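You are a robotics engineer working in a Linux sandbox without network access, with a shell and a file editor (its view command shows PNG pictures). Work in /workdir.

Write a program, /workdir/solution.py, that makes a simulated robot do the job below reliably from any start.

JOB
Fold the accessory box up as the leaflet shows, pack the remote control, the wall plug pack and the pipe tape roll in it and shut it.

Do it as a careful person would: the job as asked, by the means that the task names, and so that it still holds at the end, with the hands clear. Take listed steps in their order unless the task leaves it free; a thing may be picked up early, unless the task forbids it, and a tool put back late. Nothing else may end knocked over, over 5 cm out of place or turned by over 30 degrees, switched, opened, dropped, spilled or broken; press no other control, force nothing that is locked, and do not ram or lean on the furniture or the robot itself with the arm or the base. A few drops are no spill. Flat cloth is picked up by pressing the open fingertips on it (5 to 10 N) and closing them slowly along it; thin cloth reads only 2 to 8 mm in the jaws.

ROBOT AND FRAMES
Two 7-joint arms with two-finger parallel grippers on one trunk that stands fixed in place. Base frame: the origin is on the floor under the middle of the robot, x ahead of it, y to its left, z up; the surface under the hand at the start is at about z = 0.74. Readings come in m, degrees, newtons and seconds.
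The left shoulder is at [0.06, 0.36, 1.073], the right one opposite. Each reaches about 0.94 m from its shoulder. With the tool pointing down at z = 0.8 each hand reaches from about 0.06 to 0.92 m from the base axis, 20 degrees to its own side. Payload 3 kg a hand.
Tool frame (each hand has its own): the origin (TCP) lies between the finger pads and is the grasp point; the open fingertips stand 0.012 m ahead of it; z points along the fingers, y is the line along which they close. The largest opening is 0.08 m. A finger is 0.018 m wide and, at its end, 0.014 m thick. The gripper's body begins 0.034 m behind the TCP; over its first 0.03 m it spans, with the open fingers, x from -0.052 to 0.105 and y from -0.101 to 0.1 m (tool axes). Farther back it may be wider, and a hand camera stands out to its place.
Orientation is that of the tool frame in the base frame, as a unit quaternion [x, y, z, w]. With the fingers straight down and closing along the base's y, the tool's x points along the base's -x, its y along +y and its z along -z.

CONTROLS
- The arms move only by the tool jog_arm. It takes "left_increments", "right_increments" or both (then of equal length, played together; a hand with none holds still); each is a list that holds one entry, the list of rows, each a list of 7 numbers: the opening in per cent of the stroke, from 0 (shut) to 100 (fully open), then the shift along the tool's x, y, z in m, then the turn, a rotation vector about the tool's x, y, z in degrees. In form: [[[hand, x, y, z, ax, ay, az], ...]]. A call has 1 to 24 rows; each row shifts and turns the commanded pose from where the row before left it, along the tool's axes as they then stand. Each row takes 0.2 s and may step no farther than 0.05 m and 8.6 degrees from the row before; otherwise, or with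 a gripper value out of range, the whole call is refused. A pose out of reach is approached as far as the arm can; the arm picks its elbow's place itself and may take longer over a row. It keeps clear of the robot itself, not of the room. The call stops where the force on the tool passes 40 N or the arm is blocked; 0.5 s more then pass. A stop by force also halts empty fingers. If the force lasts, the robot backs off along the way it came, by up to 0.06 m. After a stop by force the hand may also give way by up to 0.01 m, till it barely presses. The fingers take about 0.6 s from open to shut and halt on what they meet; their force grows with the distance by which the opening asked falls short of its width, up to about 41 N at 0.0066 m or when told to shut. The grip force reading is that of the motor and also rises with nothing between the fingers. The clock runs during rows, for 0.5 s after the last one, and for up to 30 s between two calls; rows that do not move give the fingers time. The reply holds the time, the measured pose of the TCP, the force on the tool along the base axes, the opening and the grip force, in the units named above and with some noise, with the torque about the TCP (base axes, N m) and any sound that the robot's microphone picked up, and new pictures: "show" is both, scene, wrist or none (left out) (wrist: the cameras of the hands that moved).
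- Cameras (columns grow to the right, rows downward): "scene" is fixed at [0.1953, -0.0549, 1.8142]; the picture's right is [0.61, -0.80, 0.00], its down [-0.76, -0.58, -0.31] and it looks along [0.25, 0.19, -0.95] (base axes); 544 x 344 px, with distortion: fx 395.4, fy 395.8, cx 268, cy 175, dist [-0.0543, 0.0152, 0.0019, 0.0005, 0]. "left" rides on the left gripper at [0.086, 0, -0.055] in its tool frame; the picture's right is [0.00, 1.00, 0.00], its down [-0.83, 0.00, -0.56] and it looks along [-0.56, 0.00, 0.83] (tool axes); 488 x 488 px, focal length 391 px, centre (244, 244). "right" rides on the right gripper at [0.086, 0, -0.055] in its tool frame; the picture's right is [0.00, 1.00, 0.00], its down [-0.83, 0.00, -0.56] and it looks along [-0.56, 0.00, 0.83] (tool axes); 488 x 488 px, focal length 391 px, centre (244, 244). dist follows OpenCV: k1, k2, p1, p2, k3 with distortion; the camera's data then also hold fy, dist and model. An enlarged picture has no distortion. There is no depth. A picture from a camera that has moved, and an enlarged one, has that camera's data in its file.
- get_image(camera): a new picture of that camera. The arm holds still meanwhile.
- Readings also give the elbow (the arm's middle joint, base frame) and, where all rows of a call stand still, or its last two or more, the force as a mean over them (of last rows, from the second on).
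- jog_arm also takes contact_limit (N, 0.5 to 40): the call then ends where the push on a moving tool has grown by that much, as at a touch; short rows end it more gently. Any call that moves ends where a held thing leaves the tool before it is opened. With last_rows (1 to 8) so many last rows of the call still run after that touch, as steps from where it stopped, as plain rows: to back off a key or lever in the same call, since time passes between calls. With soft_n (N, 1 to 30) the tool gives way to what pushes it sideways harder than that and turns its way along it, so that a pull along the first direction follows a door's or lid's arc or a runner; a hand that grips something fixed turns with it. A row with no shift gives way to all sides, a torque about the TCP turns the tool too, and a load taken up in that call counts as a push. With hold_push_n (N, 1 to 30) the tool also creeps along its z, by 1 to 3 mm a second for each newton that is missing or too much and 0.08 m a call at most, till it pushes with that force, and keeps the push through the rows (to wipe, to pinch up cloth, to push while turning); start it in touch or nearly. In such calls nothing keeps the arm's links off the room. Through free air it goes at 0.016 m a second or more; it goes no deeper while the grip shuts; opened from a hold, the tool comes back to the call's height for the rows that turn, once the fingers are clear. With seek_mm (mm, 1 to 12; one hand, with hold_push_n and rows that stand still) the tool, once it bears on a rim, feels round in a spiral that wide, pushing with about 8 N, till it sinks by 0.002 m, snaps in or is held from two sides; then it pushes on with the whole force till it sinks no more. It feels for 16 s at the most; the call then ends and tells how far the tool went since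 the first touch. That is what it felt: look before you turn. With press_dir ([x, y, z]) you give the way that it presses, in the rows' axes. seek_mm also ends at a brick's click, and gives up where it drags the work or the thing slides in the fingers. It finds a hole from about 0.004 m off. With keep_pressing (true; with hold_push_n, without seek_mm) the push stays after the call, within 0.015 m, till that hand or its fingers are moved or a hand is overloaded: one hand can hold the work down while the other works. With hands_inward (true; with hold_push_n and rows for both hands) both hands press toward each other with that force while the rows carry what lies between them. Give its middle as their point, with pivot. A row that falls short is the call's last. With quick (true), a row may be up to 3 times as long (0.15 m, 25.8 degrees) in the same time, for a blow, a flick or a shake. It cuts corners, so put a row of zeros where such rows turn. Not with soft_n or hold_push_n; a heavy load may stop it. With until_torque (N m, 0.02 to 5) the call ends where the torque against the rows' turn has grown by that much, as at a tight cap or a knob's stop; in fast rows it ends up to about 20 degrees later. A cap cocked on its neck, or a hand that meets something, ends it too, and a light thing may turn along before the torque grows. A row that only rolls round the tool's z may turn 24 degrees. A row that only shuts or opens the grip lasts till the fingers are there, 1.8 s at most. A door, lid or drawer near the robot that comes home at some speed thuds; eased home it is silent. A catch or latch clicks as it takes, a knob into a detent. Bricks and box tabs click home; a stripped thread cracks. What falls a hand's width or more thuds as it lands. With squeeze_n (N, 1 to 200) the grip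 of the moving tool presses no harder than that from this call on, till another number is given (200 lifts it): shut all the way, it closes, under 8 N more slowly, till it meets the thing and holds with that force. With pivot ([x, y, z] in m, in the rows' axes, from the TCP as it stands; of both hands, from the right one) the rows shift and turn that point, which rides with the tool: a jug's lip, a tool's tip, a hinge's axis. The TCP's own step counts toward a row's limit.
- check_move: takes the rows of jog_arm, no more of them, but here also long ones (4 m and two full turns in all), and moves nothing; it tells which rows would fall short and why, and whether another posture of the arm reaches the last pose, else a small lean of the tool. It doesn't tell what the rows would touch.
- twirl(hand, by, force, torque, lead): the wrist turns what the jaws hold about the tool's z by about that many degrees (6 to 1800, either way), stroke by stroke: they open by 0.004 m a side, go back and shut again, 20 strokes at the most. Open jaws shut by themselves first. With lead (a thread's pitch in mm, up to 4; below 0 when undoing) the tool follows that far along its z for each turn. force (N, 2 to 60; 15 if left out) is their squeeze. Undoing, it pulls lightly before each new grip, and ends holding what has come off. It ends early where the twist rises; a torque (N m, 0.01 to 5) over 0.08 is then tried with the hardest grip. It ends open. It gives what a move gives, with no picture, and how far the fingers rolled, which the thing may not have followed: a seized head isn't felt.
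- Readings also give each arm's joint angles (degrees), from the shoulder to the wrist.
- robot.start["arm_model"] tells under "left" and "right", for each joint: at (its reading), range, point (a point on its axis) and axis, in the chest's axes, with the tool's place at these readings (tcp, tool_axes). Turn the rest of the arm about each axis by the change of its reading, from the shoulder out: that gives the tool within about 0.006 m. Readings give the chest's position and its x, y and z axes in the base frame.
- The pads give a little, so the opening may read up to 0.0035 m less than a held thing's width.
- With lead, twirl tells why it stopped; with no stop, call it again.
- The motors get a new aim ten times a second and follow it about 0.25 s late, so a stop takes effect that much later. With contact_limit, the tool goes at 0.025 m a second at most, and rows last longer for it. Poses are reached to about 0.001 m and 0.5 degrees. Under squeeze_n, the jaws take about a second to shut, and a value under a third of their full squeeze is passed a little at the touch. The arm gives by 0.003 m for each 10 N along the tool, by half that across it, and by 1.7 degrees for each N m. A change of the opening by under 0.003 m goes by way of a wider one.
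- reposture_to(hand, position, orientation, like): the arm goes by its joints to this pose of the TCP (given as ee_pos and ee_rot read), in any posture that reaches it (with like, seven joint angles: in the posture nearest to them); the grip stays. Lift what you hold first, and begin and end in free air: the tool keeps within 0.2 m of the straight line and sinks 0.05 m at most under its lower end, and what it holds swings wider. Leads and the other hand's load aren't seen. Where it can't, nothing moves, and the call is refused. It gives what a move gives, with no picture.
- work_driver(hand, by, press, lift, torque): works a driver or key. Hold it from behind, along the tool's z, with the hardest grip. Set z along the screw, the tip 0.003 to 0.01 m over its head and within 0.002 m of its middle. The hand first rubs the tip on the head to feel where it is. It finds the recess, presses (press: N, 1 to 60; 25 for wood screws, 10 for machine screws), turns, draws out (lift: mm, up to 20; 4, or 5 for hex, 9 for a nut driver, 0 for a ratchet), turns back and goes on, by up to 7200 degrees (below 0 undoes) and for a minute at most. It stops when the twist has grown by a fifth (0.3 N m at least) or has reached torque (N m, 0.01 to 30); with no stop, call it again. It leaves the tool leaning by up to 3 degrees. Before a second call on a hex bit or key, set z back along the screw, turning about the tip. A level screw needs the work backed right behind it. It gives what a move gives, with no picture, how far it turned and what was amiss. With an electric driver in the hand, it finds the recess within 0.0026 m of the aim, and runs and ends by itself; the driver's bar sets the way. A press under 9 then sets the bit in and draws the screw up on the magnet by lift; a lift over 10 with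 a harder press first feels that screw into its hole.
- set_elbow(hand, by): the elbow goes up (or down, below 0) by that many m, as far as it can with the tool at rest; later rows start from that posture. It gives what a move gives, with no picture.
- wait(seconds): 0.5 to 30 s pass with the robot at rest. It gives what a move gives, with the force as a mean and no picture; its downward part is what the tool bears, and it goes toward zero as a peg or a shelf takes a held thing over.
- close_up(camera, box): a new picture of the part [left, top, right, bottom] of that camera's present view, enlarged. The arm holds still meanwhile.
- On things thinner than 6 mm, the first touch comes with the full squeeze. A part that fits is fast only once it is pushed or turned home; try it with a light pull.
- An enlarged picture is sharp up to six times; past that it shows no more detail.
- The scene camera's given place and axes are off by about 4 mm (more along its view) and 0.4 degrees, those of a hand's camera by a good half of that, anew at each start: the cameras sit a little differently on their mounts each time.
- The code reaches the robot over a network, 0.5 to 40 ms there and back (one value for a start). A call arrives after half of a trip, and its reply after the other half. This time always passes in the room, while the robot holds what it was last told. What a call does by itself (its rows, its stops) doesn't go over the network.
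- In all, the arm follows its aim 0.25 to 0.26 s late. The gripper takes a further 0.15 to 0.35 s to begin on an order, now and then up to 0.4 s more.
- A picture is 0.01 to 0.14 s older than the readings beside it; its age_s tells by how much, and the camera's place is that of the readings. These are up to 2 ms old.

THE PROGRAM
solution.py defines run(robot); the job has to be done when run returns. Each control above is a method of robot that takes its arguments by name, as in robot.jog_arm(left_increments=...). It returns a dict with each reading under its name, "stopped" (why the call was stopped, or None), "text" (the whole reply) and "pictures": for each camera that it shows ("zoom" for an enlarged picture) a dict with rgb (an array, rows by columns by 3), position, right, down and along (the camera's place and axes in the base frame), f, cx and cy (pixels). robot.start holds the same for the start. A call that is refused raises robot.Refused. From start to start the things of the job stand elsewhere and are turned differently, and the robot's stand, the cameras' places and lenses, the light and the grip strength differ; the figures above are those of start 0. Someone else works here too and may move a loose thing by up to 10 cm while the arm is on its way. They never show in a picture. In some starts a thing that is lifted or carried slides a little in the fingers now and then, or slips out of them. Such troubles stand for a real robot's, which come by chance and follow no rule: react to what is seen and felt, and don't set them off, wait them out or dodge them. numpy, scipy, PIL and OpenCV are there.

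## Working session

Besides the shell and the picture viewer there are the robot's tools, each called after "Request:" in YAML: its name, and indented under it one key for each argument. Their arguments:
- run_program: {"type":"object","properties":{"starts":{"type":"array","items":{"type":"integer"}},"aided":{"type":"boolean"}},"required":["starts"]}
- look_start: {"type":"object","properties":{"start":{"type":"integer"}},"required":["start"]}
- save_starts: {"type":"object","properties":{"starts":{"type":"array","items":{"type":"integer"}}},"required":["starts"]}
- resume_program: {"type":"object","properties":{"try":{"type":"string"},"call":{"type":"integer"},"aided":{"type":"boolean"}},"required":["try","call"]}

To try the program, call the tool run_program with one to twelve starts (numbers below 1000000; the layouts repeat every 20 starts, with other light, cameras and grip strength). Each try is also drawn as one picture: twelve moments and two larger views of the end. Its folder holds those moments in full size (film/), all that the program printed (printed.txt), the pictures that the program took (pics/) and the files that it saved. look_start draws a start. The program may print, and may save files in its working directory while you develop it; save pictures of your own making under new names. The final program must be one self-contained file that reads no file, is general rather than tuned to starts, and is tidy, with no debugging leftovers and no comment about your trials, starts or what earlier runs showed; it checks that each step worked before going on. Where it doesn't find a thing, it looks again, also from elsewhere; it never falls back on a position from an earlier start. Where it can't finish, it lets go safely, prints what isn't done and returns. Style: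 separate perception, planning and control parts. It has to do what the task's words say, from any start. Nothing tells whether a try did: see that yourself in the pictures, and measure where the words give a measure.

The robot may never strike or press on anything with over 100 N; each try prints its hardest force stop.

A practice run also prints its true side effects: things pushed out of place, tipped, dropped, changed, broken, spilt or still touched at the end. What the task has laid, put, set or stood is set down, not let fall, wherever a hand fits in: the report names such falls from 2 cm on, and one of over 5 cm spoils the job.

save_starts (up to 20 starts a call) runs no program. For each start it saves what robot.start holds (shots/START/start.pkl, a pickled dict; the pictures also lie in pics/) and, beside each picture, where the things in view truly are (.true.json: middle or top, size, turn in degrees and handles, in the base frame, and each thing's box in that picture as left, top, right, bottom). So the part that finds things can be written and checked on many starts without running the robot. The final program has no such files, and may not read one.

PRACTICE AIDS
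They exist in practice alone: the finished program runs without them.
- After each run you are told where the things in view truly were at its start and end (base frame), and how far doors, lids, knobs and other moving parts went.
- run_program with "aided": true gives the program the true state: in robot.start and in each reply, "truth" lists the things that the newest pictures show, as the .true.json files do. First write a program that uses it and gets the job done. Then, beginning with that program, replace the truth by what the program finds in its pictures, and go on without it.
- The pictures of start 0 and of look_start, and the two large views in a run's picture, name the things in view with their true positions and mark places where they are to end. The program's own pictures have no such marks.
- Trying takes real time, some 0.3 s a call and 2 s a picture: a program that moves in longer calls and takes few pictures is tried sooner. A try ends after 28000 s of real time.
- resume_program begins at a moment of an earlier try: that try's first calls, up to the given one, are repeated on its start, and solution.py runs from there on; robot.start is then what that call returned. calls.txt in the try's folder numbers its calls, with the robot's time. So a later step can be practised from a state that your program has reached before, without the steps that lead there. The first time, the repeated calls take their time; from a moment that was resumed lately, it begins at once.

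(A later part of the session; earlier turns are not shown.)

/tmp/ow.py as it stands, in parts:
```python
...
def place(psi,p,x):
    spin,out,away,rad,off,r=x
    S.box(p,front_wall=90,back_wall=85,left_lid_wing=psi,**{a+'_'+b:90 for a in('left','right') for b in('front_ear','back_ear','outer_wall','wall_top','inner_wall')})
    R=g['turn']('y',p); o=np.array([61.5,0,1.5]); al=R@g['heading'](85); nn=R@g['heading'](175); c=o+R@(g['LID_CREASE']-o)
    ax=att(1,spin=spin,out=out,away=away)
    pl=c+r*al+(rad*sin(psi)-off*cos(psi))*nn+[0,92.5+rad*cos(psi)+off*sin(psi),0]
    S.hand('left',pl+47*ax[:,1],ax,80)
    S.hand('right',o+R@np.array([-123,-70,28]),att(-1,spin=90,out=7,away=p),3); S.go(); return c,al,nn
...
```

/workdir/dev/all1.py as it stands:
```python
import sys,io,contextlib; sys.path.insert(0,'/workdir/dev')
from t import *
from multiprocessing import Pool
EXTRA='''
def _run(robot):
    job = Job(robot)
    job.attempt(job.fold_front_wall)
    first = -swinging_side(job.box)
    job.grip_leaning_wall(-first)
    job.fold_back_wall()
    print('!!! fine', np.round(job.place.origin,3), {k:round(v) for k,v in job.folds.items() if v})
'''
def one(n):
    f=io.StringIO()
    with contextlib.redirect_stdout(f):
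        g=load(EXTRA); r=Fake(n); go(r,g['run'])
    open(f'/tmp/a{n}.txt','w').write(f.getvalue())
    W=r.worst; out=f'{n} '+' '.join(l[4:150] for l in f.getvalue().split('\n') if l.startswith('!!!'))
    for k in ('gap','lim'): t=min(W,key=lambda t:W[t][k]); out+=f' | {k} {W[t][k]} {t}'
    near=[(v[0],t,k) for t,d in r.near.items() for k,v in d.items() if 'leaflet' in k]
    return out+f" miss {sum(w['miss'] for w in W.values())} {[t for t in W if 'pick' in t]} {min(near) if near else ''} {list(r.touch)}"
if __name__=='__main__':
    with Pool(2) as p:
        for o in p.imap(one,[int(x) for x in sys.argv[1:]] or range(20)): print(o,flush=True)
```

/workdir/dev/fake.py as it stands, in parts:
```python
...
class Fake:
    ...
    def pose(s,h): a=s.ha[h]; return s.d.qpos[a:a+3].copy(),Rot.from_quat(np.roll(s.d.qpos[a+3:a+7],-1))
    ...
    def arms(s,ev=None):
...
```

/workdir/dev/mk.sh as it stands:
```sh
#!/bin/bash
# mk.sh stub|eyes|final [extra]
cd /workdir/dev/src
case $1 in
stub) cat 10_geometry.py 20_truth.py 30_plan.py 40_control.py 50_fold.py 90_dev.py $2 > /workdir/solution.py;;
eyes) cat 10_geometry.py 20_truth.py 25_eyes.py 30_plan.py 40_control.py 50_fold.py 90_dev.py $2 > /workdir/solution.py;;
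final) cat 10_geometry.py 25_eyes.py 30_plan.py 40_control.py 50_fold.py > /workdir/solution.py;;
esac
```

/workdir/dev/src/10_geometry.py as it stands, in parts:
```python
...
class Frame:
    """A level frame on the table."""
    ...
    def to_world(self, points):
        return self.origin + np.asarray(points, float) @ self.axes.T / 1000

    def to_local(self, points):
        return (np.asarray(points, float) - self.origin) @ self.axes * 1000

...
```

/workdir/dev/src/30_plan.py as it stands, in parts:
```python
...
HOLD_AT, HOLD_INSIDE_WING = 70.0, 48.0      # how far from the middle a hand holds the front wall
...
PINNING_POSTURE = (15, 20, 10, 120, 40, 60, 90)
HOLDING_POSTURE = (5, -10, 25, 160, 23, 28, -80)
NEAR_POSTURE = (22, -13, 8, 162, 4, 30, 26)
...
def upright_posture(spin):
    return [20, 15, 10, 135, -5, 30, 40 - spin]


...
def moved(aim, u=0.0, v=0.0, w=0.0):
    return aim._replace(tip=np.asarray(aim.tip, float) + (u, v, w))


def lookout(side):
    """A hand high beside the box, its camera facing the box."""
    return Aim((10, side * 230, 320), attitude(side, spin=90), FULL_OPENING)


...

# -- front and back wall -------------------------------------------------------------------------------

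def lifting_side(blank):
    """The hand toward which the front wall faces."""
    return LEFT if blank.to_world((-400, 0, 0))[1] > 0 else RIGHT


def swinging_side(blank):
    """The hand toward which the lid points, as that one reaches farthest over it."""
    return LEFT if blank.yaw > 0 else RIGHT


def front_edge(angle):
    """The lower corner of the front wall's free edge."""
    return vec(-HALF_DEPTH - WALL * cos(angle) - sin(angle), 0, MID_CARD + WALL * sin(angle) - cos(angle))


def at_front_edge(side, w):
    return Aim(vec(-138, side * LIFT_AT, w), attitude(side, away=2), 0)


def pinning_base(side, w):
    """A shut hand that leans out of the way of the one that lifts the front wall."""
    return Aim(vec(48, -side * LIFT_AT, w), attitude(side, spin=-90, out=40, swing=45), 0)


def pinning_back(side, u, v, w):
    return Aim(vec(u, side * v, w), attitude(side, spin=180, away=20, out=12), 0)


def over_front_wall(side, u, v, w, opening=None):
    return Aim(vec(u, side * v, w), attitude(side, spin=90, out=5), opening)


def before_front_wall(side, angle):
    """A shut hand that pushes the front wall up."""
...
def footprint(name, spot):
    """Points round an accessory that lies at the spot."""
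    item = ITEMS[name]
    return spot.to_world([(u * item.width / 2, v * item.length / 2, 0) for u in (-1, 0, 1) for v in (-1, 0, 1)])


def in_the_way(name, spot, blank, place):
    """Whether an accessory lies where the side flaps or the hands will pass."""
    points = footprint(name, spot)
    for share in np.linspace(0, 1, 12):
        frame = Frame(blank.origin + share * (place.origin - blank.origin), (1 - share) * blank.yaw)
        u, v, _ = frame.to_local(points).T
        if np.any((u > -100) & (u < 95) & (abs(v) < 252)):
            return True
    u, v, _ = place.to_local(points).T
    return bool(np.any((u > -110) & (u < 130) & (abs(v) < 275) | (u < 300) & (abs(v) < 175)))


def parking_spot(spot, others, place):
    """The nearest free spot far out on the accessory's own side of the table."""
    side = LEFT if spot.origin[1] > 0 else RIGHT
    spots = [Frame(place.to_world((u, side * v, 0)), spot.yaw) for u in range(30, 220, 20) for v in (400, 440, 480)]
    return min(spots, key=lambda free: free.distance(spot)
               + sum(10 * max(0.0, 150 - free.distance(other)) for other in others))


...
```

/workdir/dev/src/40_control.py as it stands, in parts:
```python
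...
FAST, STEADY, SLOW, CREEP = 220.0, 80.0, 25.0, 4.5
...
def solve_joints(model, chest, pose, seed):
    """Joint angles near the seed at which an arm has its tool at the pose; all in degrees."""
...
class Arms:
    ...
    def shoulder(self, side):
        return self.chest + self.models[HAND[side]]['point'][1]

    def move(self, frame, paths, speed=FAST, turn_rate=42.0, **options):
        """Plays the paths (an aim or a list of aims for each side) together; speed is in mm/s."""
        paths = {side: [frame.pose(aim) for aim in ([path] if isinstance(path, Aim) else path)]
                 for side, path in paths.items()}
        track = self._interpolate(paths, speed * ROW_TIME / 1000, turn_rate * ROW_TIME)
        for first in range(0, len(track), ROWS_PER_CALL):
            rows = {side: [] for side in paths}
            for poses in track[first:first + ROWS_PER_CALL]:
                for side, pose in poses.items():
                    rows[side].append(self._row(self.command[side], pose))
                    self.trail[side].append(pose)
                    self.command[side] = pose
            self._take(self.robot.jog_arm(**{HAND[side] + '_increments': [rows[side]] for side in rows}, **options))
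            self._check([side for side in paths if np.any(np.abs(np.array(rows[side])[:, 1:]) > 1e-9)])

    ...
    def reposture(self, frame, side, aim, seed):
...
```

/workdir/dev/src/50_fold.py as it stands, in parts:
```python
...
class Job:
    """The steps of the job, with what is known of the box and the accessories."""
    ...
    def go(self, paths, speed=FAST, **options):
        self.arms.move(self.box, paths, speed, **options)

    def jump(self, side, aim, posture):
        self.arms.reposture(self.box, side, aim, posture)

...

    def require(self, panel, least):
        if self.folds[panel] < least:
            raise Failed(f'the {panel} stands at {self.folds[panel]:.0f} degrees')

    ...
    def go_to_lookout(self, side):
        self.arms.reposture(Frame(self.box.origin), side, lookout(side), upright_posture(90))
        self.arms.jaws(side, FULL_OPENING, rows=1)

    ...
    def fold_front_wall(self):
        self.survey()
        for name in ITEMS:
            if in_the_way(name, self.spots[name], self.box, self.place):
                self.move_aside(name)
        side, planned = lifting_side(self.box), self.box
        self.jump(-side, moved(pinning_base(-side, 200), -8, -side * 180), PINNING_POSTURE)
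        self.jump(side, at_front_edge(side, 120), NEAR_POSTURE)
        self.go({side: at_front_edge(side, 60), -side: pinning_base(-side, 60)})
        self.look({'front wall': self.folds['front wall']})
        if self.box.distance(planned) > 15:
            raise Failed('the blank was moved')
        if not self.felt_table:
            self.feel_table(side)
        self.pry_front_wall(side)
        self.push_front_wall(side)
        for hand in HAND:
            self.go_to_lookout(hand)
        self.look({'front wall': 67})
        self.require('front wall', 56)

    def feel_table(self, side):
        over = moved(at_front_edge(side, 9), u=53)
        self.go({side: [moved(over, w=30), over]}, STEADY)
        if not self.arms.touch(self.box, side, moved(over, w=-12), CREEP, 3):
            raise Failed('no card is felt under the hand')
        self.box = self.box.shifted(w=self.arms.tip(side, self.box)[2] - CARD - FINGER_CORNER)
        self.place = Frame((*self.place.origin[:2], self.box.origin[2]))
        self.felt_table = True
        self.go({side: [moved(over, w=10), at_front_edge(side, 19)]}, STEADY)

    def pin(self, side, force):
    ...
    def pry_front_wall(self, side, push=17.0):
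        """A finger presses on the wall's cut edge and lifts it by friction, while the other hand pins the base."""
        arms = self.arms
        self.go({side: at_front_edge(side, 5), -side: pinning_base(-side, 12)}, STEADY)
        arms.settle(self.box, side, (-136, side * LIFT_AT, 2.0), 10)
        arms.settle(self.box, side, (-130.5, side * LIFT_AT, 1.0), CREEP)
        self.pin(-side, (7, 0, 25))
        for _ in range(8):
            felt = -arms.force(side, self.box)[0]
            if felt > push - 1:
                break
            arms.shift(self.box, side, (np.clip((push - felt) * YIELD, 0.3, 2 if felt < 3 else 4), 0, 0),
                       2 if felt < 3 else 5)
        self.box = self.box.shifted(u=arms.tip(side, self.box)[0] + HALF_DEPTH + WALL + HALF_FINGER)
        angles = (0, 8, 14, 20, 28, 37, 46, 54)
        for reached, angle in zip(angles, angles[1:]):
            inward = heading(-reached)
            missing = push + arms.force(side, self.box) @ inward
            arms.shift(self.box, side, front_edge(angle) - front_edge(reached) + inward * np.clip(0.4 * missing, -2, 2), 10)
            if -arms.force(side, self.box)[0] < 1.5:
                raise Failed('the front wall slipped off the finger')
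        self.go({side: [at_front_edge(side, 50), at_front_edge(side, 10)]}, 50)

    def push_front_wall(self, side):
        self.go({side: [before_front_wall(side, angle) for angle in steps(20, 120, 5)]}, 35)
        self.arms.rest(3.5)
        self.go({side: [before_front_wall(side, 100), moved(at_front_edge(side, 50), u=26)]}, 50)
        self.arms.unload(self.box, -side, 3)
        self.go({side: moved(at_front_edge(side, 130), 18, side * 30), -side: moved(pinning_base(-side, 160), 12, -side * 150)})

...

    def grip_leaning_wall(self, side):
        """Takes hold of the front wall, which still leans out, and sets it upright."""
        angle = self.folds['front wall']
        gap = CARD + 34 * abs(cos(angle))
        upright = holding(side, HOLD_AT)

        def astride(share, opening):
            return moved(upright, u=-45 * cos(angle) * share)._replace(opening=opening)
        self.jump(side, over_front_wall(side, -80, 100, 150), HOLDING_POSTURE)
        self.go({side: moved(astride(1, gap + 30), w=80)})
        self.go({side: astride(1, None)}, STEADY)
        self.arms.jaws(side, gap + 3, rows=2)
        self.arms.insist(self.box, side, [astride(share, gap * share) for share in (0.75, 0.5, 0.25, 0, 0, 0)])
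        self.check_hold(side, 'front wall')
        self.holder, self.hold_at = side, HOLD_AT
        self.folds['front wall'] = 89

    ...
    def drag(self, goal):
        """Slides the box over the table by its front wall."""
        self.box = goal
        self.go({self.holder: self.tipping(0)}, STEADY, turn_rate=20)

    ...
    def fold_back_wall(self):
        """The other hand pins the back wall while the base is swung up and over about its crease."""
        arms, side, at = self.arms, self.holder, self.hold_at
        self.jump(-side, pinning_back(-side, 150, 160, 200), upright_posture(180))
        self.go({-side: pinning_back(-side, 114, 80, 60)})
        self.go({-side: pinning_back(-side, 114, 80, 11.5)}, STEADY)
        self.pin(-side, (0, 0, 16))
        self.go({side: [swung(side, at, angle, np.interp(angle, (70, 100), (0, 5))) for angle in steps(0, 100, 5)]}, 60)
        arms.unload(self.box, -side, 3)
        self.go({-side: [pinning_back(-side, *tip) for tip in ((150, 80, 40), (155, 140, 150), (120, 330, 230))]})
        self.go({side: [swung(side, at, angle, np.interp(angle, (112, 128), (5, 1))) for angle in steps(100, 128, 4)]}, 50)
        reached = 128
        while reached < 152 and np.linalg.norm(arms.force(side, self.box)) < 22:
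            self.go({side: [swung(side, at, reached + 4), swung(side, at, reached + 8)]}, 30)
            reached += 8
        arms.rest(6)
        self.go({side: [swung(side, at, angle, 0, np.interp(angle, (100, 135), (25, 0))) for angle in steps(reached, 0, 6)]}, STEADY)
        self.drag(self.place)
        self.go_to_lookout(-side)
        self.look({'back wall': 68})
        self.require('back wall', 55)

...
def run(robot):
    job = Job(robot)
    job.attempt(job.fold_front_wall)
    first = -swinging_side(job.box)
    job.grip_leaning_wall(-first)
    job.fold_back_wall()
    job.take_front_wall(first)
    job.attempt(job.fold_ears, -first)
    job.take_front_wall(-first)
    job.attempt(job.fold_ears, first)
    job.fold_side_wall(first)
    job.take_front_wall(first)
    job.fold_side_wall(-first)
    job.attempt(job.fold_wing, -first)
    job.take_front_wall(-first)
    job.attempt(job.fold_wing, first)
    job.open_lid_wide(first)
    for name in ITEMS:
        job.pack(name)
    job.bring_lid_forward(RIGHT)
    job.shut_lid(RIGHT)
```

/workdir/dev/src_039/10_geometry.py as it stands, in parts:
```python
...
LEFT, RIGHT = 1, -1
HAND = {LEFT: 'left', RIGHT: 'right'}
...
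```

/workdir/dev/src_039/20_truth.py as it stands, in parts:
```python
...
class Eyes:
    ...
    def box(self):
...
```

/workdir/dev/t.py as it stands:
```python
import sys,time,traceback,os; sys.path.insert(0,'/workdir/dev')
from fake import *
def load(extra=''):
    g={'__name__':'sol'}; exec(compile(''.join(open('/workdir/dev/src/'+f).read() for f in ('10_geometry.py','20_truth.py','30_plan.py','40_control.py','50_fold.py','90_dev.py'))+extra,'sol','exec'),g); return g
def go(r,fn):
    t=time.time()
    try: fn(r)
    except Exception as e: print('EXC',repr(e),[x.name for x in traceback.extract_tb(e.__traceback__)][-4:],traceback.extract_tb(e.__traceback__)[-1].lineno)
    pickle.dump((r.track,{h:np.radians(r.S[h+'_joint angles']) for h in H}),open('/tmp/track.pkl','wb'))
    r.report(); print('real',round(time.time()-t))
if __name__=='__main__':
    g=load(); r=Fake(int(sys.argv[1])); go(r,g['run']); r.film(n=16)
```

```bash
cd /workdir/dev; python - <<'EOF'
s=open('src/50_fold.py').read()
s=s.replace("""        side, planned = lifting_side(self.box), self.box
        self.jump(-side, moved(pinning_base(-side, 200), -8, -side * 180), PINNING_POSTURE)
        self.jump(side, at_front_edge(side, 120), NEAR_POSTURE)
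        self.go({side: at_front_edge(side, 60), -side: pinning_base(-side, 60)})
""","""        planned = self.box
        side = self.freer_side(lambda side: [at_front_edge(side, 20), before_front_wall(side, 120)], NEAR_POSTURE)
        self.jump(-side, moved(pinning_base(-side, 200), -8, -side * 180), PINNING_POSTURE)
        self.jump(side, moved(at_front_edge(side, 100), u=48), NEAR_POSTURE)
        self.go({side: moved(at_front_edge(side, 60), u=38), -side: pinning_base(-side, 60)})
""")
s=s.replace("""        self.go({side: [moved(over, w=30), over]}, STEADY)
""","""        self.go({side: over}, STEADY)
""")
s=s.replace("""        self.go({side: [moved(over, w=10), at_front_edge(side, 19)]}, STEADY)
""","""        self.go({side: moved(over, w=10)}, STEADY)
""")
s=s.replace("""        self.go({side: at_front_edge(side, 5), -side: pinning_base(-side, 12)}, STEADY)
""","""        self.go({side: [at_front_edge(side, 30), at_front_edge(side, 5)], -side: pinning_base(-side, 12)}, STEADY)
""")
s=s.replace("moved(at_front_edge(side, 130), 18, side * 30)","moved(at_front_edge(side, 95), u=33)")
s=s.replace("""        self.arms.reposture(Frame(self.box.origin), side, lookout(side), upright_posture(90))
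""","""        self.arms.reposture(Frame((self.box.origin + TABLE.origin) / 2), side, lookout(side), upright_posture(90))
""")
s=s.replace("""    def require(self, panel, least):""","""    def freer_side(self, aims, posture):
        \"\"\"The hand whose joints keep farther from their limits at its aims.\"\"\"
        return max(HAND, key=lambda side: self.arms.slack(self.box, side, aims(side), posture))

    def require(self, panel, least):""")
s=s.replace("""    def grip_leaning_wall(self, side):
        \"\"\"Takes hold of the front wall, which still leans out, and sets it upright.\"\"\"
""","""    def grip_leaning_wall(self):
        \"\"\"Takes hold of the front wall, which still leans out, and sets it upright.\"\"\"
        side = self.freer_side(lambda side: [over_front_wall(side, -80, HOLD_AT, 110)], HOLDING_POSTURE)
""")
s=s.replace("""        self.jump(side, over_front_wall(side, -80, 100, 150), HOLDING_POSTURE)
        self.go({side: moved(astride(1, gap + 30), w=80)})
""","""        self.jump(side, moved(astride(1, None), w=100), HOLDING_POSTURE)
        self.go({side: moved(astride(1, gap + 30), w=60)}, STEADY)
""")
s=s.replace("""        self.jump(-side, pinning_back(-side, 150, 160, 200), upright_posture(180))
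""","""        self.drag(swinging_place(self.place, self.far_limit))
        self.jump(-side, pinning_back(-side, 150, 160, 200), upright_posture(180))
""")
s=s.replace("((150, 80, 40), (155, 140, 150), (120, 330, 230))","((150, 80, 40), (185, 200, 130), (170, 330, 210))")
s=s.replace("""    first = -swinging_side(job.box)
    job.grip_leaning_wall(-first)
""","""    job.grip_leaning_wall()
    first = -job.holder
""")
s=s.replace("in_the_way(name, self.spots[name], self.box, self.place)","in_the_way(name, self.spots[name], self.box, self.place, self.far_limit)")
open('src/50_fold.py','w').write(s)
s=open('src/30_plan.py').read()
a=s.index('def lifting_side'); b=s.index('def front_edge(angle)')
s=s[:a]+s[b:]
s=s.replace('''# -- front and back wall''','''def swinging_place(place, far_limit):
    """Where the back wall is folded: as near the work place as the lid, which still lies flat, allows."""
    return Frame((min(place.origin[0], far_limit - 0.315), *place.origin[1:]))


# -- front and back wall''')
a=s.index('def in_the_way'); b=s.index('def parking_spot')
s=s[:a]+'''def in_the_way(name, spot, blank, place, far_limit):
    """Whether an accessory lies where the blank or the hands will pass."""
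    points, between = footprint(name, spot), swinging_place(place, far_limit)
    for share in np.linspace(0, 1, 12):
        frame = Frame(blank.origin + share * (between.origin - blank.origin), (1 - share) * blank.yaw)
        u, v, _ = frame.to_local(points).T
        if np.any((u > -110) & (u < 85) & (abs(v) < 252) | (u < 315) & (abs(v) < 165)):
            return True
    u, v, _ = place.to_local(points).T
    return bool(np.any((u > -110) & (u < 130) & (abs(v) < 275) | (u < 300) & (abs(v) < 175)))


'''+s[b:]
open('src/30_plan.py','w').write(s)
s=open('src/40_control.py').read()
s=s.replace('''    def move(self, frame, paths''','''    def slack(self, frame, side, aims, seed):
        """How near, in degrees, a joint comes to its limit at the aims."""
        model = self.models[HAND[side]]
        joints = np.array([solve_joints(model, self.chest, frame.pose(aim), seed) for aim in aims])
        low, high = np.array(model['range']).T
        return min((joints - low).min(), (high - joints).min())

    def move(self, frame, paths''')
open('src/40_control.py','w').write(s)
s=open('all1.py').read()
s=s.replace("""    first = -swinging_side(job.box)
    job.grip_leaning_wall(-first)
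""","""    job.grip_leaning_wall()
""")
open('all1.py','w').write(s)
EOF
grep '!!!\|TOUCH\|^calls' /tmp/o1.txt | cut -c1-200;  timeout 570 python all1.py 19 16 12 2 7 11 4 0 9 17 15 13| cut -c1-250
```

```text
TOUCH 239.4 ('press_tabs_home', 'right body', 'right wall top')
TOUCH 280.7 ('press_tabs_home', 'left body', 'left wall top')
TOUCH 295.8 ('fold_wing', 'lid', 'right body')
TOUCH 296.2 ('fold_wing', 'left body', 'left lid wing')
TOUCH 323.0 ('fold_wing', 'left body', 'lid')
TOUCH 323.2 ('fold_wing', 'right body', 'right lid wing')
calls 294 time 521 hardest 26
19 fine [0.444 0.    0.74 ] {'front wall': 89, 'back wall': 81} | gap (0.053, 'hand', 'hand') feel_table | lim (1, 'l7') push_front_wall miss 0 []  []
16 fine [0.45 0.   0.74] {'front wall': 89, 'back wall': 81} | gap (0.053, 'hand', 'hand') feel_table | lim (6, 'r4') fold_front_wall miss 0 ['pick_up']  []
12 fine [0.44 0.   0.74] {'front wall': 89, 'back wall': 81} | gap (0.053, 'hand', 'hand') feel_table | lim (5, 'r4') fold_back_wall miss 0 ['pick_up']  []
2 fine [0.46 0.   0.74] {'front wall': 89, 'back wall': 82} | gap (0.05, 'l7', 'l5b') push_front_wall | lim (1, 'l7') push_front_wall miss 0 ['pick_up']  []
7 fine [0.46 0.   0.74] {'front wall': 89, 'back wall': 81} | gap (0.053, 'hand', 'hand') feel_table | lim (1, 'l7') push_front_wall miss 0 ['pick_up']  []
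11 fine [0.46 0.   0.74] {'front wall': 89, 'back wall': 80} | gap (0.018, 'l5b', 'l7') push_front_wall | lim (13, 'r4') pick_up miss 0 ['pick_up']  []
4 fine [0.445 0.    0.74 ] {'front wall': 89, 'back wall': 81} | gap (0.053, 'hand', 'hand') feel_table | lim (7, 'r4') fold_back_wall miss 0 ['pick_up']  []
0 fine [0.46 0.   0.74] {'front wall': 89, 'back wall': 82} | gap (0.053, 'hand', 'hand') feel_table | lim (11, 'r4') pick_up miss 0 ['pick_up']  []
9 fine [0.45 0.   0.74] {'front wall': 89, 'back wall': 81} | gap (0.053, 'hand', 'hand') feel_table | lim (7, 'l7') push_front_wall miss 0 ['pick_up']  []
17 fine [0.46 0.   0.74] {'front wall': 89, 'back wall': 81} | gap (0.053, 'hand', 'hand') feel_table | lim (8, 'l4') pick_up miss 0 ['pick_up']  []
15 fine [0.46 0.   0.74] {'front wall': 89, 'back wall': 82} | gap (0.053, 'hand', 'hand') feel_table | lim (15, 'l4') fold_back_wall miss 0 []  []
13 fine [0.46 0.   0.74] {'front wall': 89, 'back wall': 80} | gap (0.053, 'hand', 'hand') feel_table | lim (21, 'l4') fold_back_wall miss 0 ['pick_up']  []
```

```bash
cd /workdir/dev; python - <<'EOF'
s=open('src/50_fold.py').read()
s=s.replace("""        \"\"\"The hand whose joints keep farther from their limits at its aims.\"\"\"
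        return max(HAND, key=lambda side: self.arms.slack(self.box, side, aims(side), posture))
""","""        \"\"\"The preferred hand, unless the aims bring its joints near their limits and the other hand's less so.\"\"\"
        return max((preferred, -preferred), key=lambda side: min(8.0, self.arms.slack(self.box, side, aims(side), posture)))
""").replace("def freer_side(self, aims, posture):","def freer_side(self, preferred, aims, posture):")
s=s.replace("side = self.freer_side(lambda side: [at_front_edge(side, 20), before_front_wall(side, 120)], NEAR_POSTURE)",
"""side = self.freer_side(facing_side(self.box), lambda hand: [at_front_edge(hand, 30), before_front_wall(hand, 120)],
                               NEAR_POSTURE)""")
s=s.replace("side = self.freer_side(lambda side: [over_front_wall(side, -80, HOLD_AT, 110)], HOLDING_POSTURE)","side = self.freer_side(facing_side(self.box), lambda hand: [over_front_wall(hand, -80, HOLD_AT, 110)], HOLDING_POSTURE)")
open('src/50_fold.py','w').write(s)
s=open('src/30_plan.py').read()
s=s.replace('''def front_edge(angle):''','''def facing_side(blank):
    """The hand toward which the front wall faces."""
    return LEFT if blank.to_world((-400, 0, 0))[1] > 0 else RIGHT


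def front_edge(angle):''')
open('src/30_plan.py','w').write(s)
EOF
timeout 570 python all1.py 19 16 12 2 7 11 4 9 17 3 5 6 | cut -c1-250
```

```text
19 fine [0.444 0.    0.74 ] {'front wall': 89, 'back wall': 81} | gap (0.033, 'l6', 'bulge') push_front_wall | lim (1, 'r4') pry_front_wall miss 0 []  []
16 fine [0.45 0.   0.74] {'front wall': 89, 'back wall': 81} | gap (0.053, 'hand', 'hand') feel_table | lim (6, 'r4') fold_front_wall miss 0 ['pick_up']  []
12 fine [0.44 0.   0.74] {'front wall': 89, 'back wall': 81} | gap (0.053, 'hand', 'hand') feel_table | lim (5, 'r4') fold_back_wall miss 0 ['pick_up']  []
2 fine [0.46 0.   0.74] {'front wall': 89, 'back wall': 82} | gap (0.053, 'hand', 'hand') feel_table | lim (10, 'r4') fold_back_wall miss 0 ['pick_up']  []
7 fine [0.46 0.   0.74] {'front wall': 89, 'back wall': 81} | gap (0.053, 'hand', 'hand') feel_table | lim (1, 'l7') push_front_wall miss 0 ['pick_up']  []
11 fine [0.46 0.   0.74] {'front wall': 89, 'back wall': 80} | gap (0.053, 'hand', 'hand') feel_table | lim (13, 'r4') pick_up miss 0 ['pick_up']  []
4 fine [0.445 0.    0.74 ] {'front wall': 89, 'back wall': 81} | gap (0.053, 'hand', 'hand') feel_table | lim (7, 'r4') fold_back_wall miss 0 ['pick_up']  []
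9 fine [0.45 0.   0.74] {'front wall': 89, 'back wall': 81} | gap (0.053, 'hand', 'hand') feel_table | lim (8, 'r4') pry_front_wall miss 0 ['pick_up']  []
17 fine [0.46 0.   0.74] {'front wall': 89, 'back wall': 81} | gap (0.053, 'hand', 'hand') feel_table | lim (8, 'l4') pick_up miss 0 ['pick_up']  []
3 fine [0.46 0.   0.74] {'front wall': 89, 'back wall': 81} | gap (0.053, 'hand', 'hand') feel_table | lim (20, 'l4') grip_leaning_wall miss 0 []  []
5 fine [0.46 0.   0.74] {'front wall': 89, 'back wall': 82} | gap (0.053, 'hand', 'hand') feel_table | lim (16, 'r4') grip_leaning_wall miss 0 ['pick_up']  []
6 fine [0.46 0.   0.74] {'front wall': 89, 'back wall': 81} | gap (0.053, 'hand', 'hand') feel_table | lim (14, 'r4') fold_back_wall miss 0 []  []
```

```bash
cd /workdir/dev; python - <<'EOF'
s=open('src/40_control.py').read()
a=s.index('    def slack('); b=s.index('    def move(self, frame')
s=s[:a]+'''    def slack(self, frame, side, aims, seed):
        """How many degrees the elbow could still bend at the tightest of the aims."""
        model = self.models[HAND[side]]
        return model['range'][3][1] - max(solve_joints(model, self.chest, frame.pose(aim), seed)[3] for aim in aims)

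'''+s[b:]
open('src/40_control.py','w').write(s)
s=open('src/50_fold.py').read()
s=s.replace("unless the aims bring its joints near their limits and the other hand's less so.","unless the aims lie too near its shoulder.")
open('src/50_fold.py','w').write(s)
EOF
cat > x.py <<'EOF'


def _run(robot):
    job = Job(robot)
    job.fold_front_wall()
EOF
./mk.sh stub /workdir/dev/x.py; python -c "import ast;ast.parse(open('/workdir/solution.py').read())"
```

```text
(no output)
```

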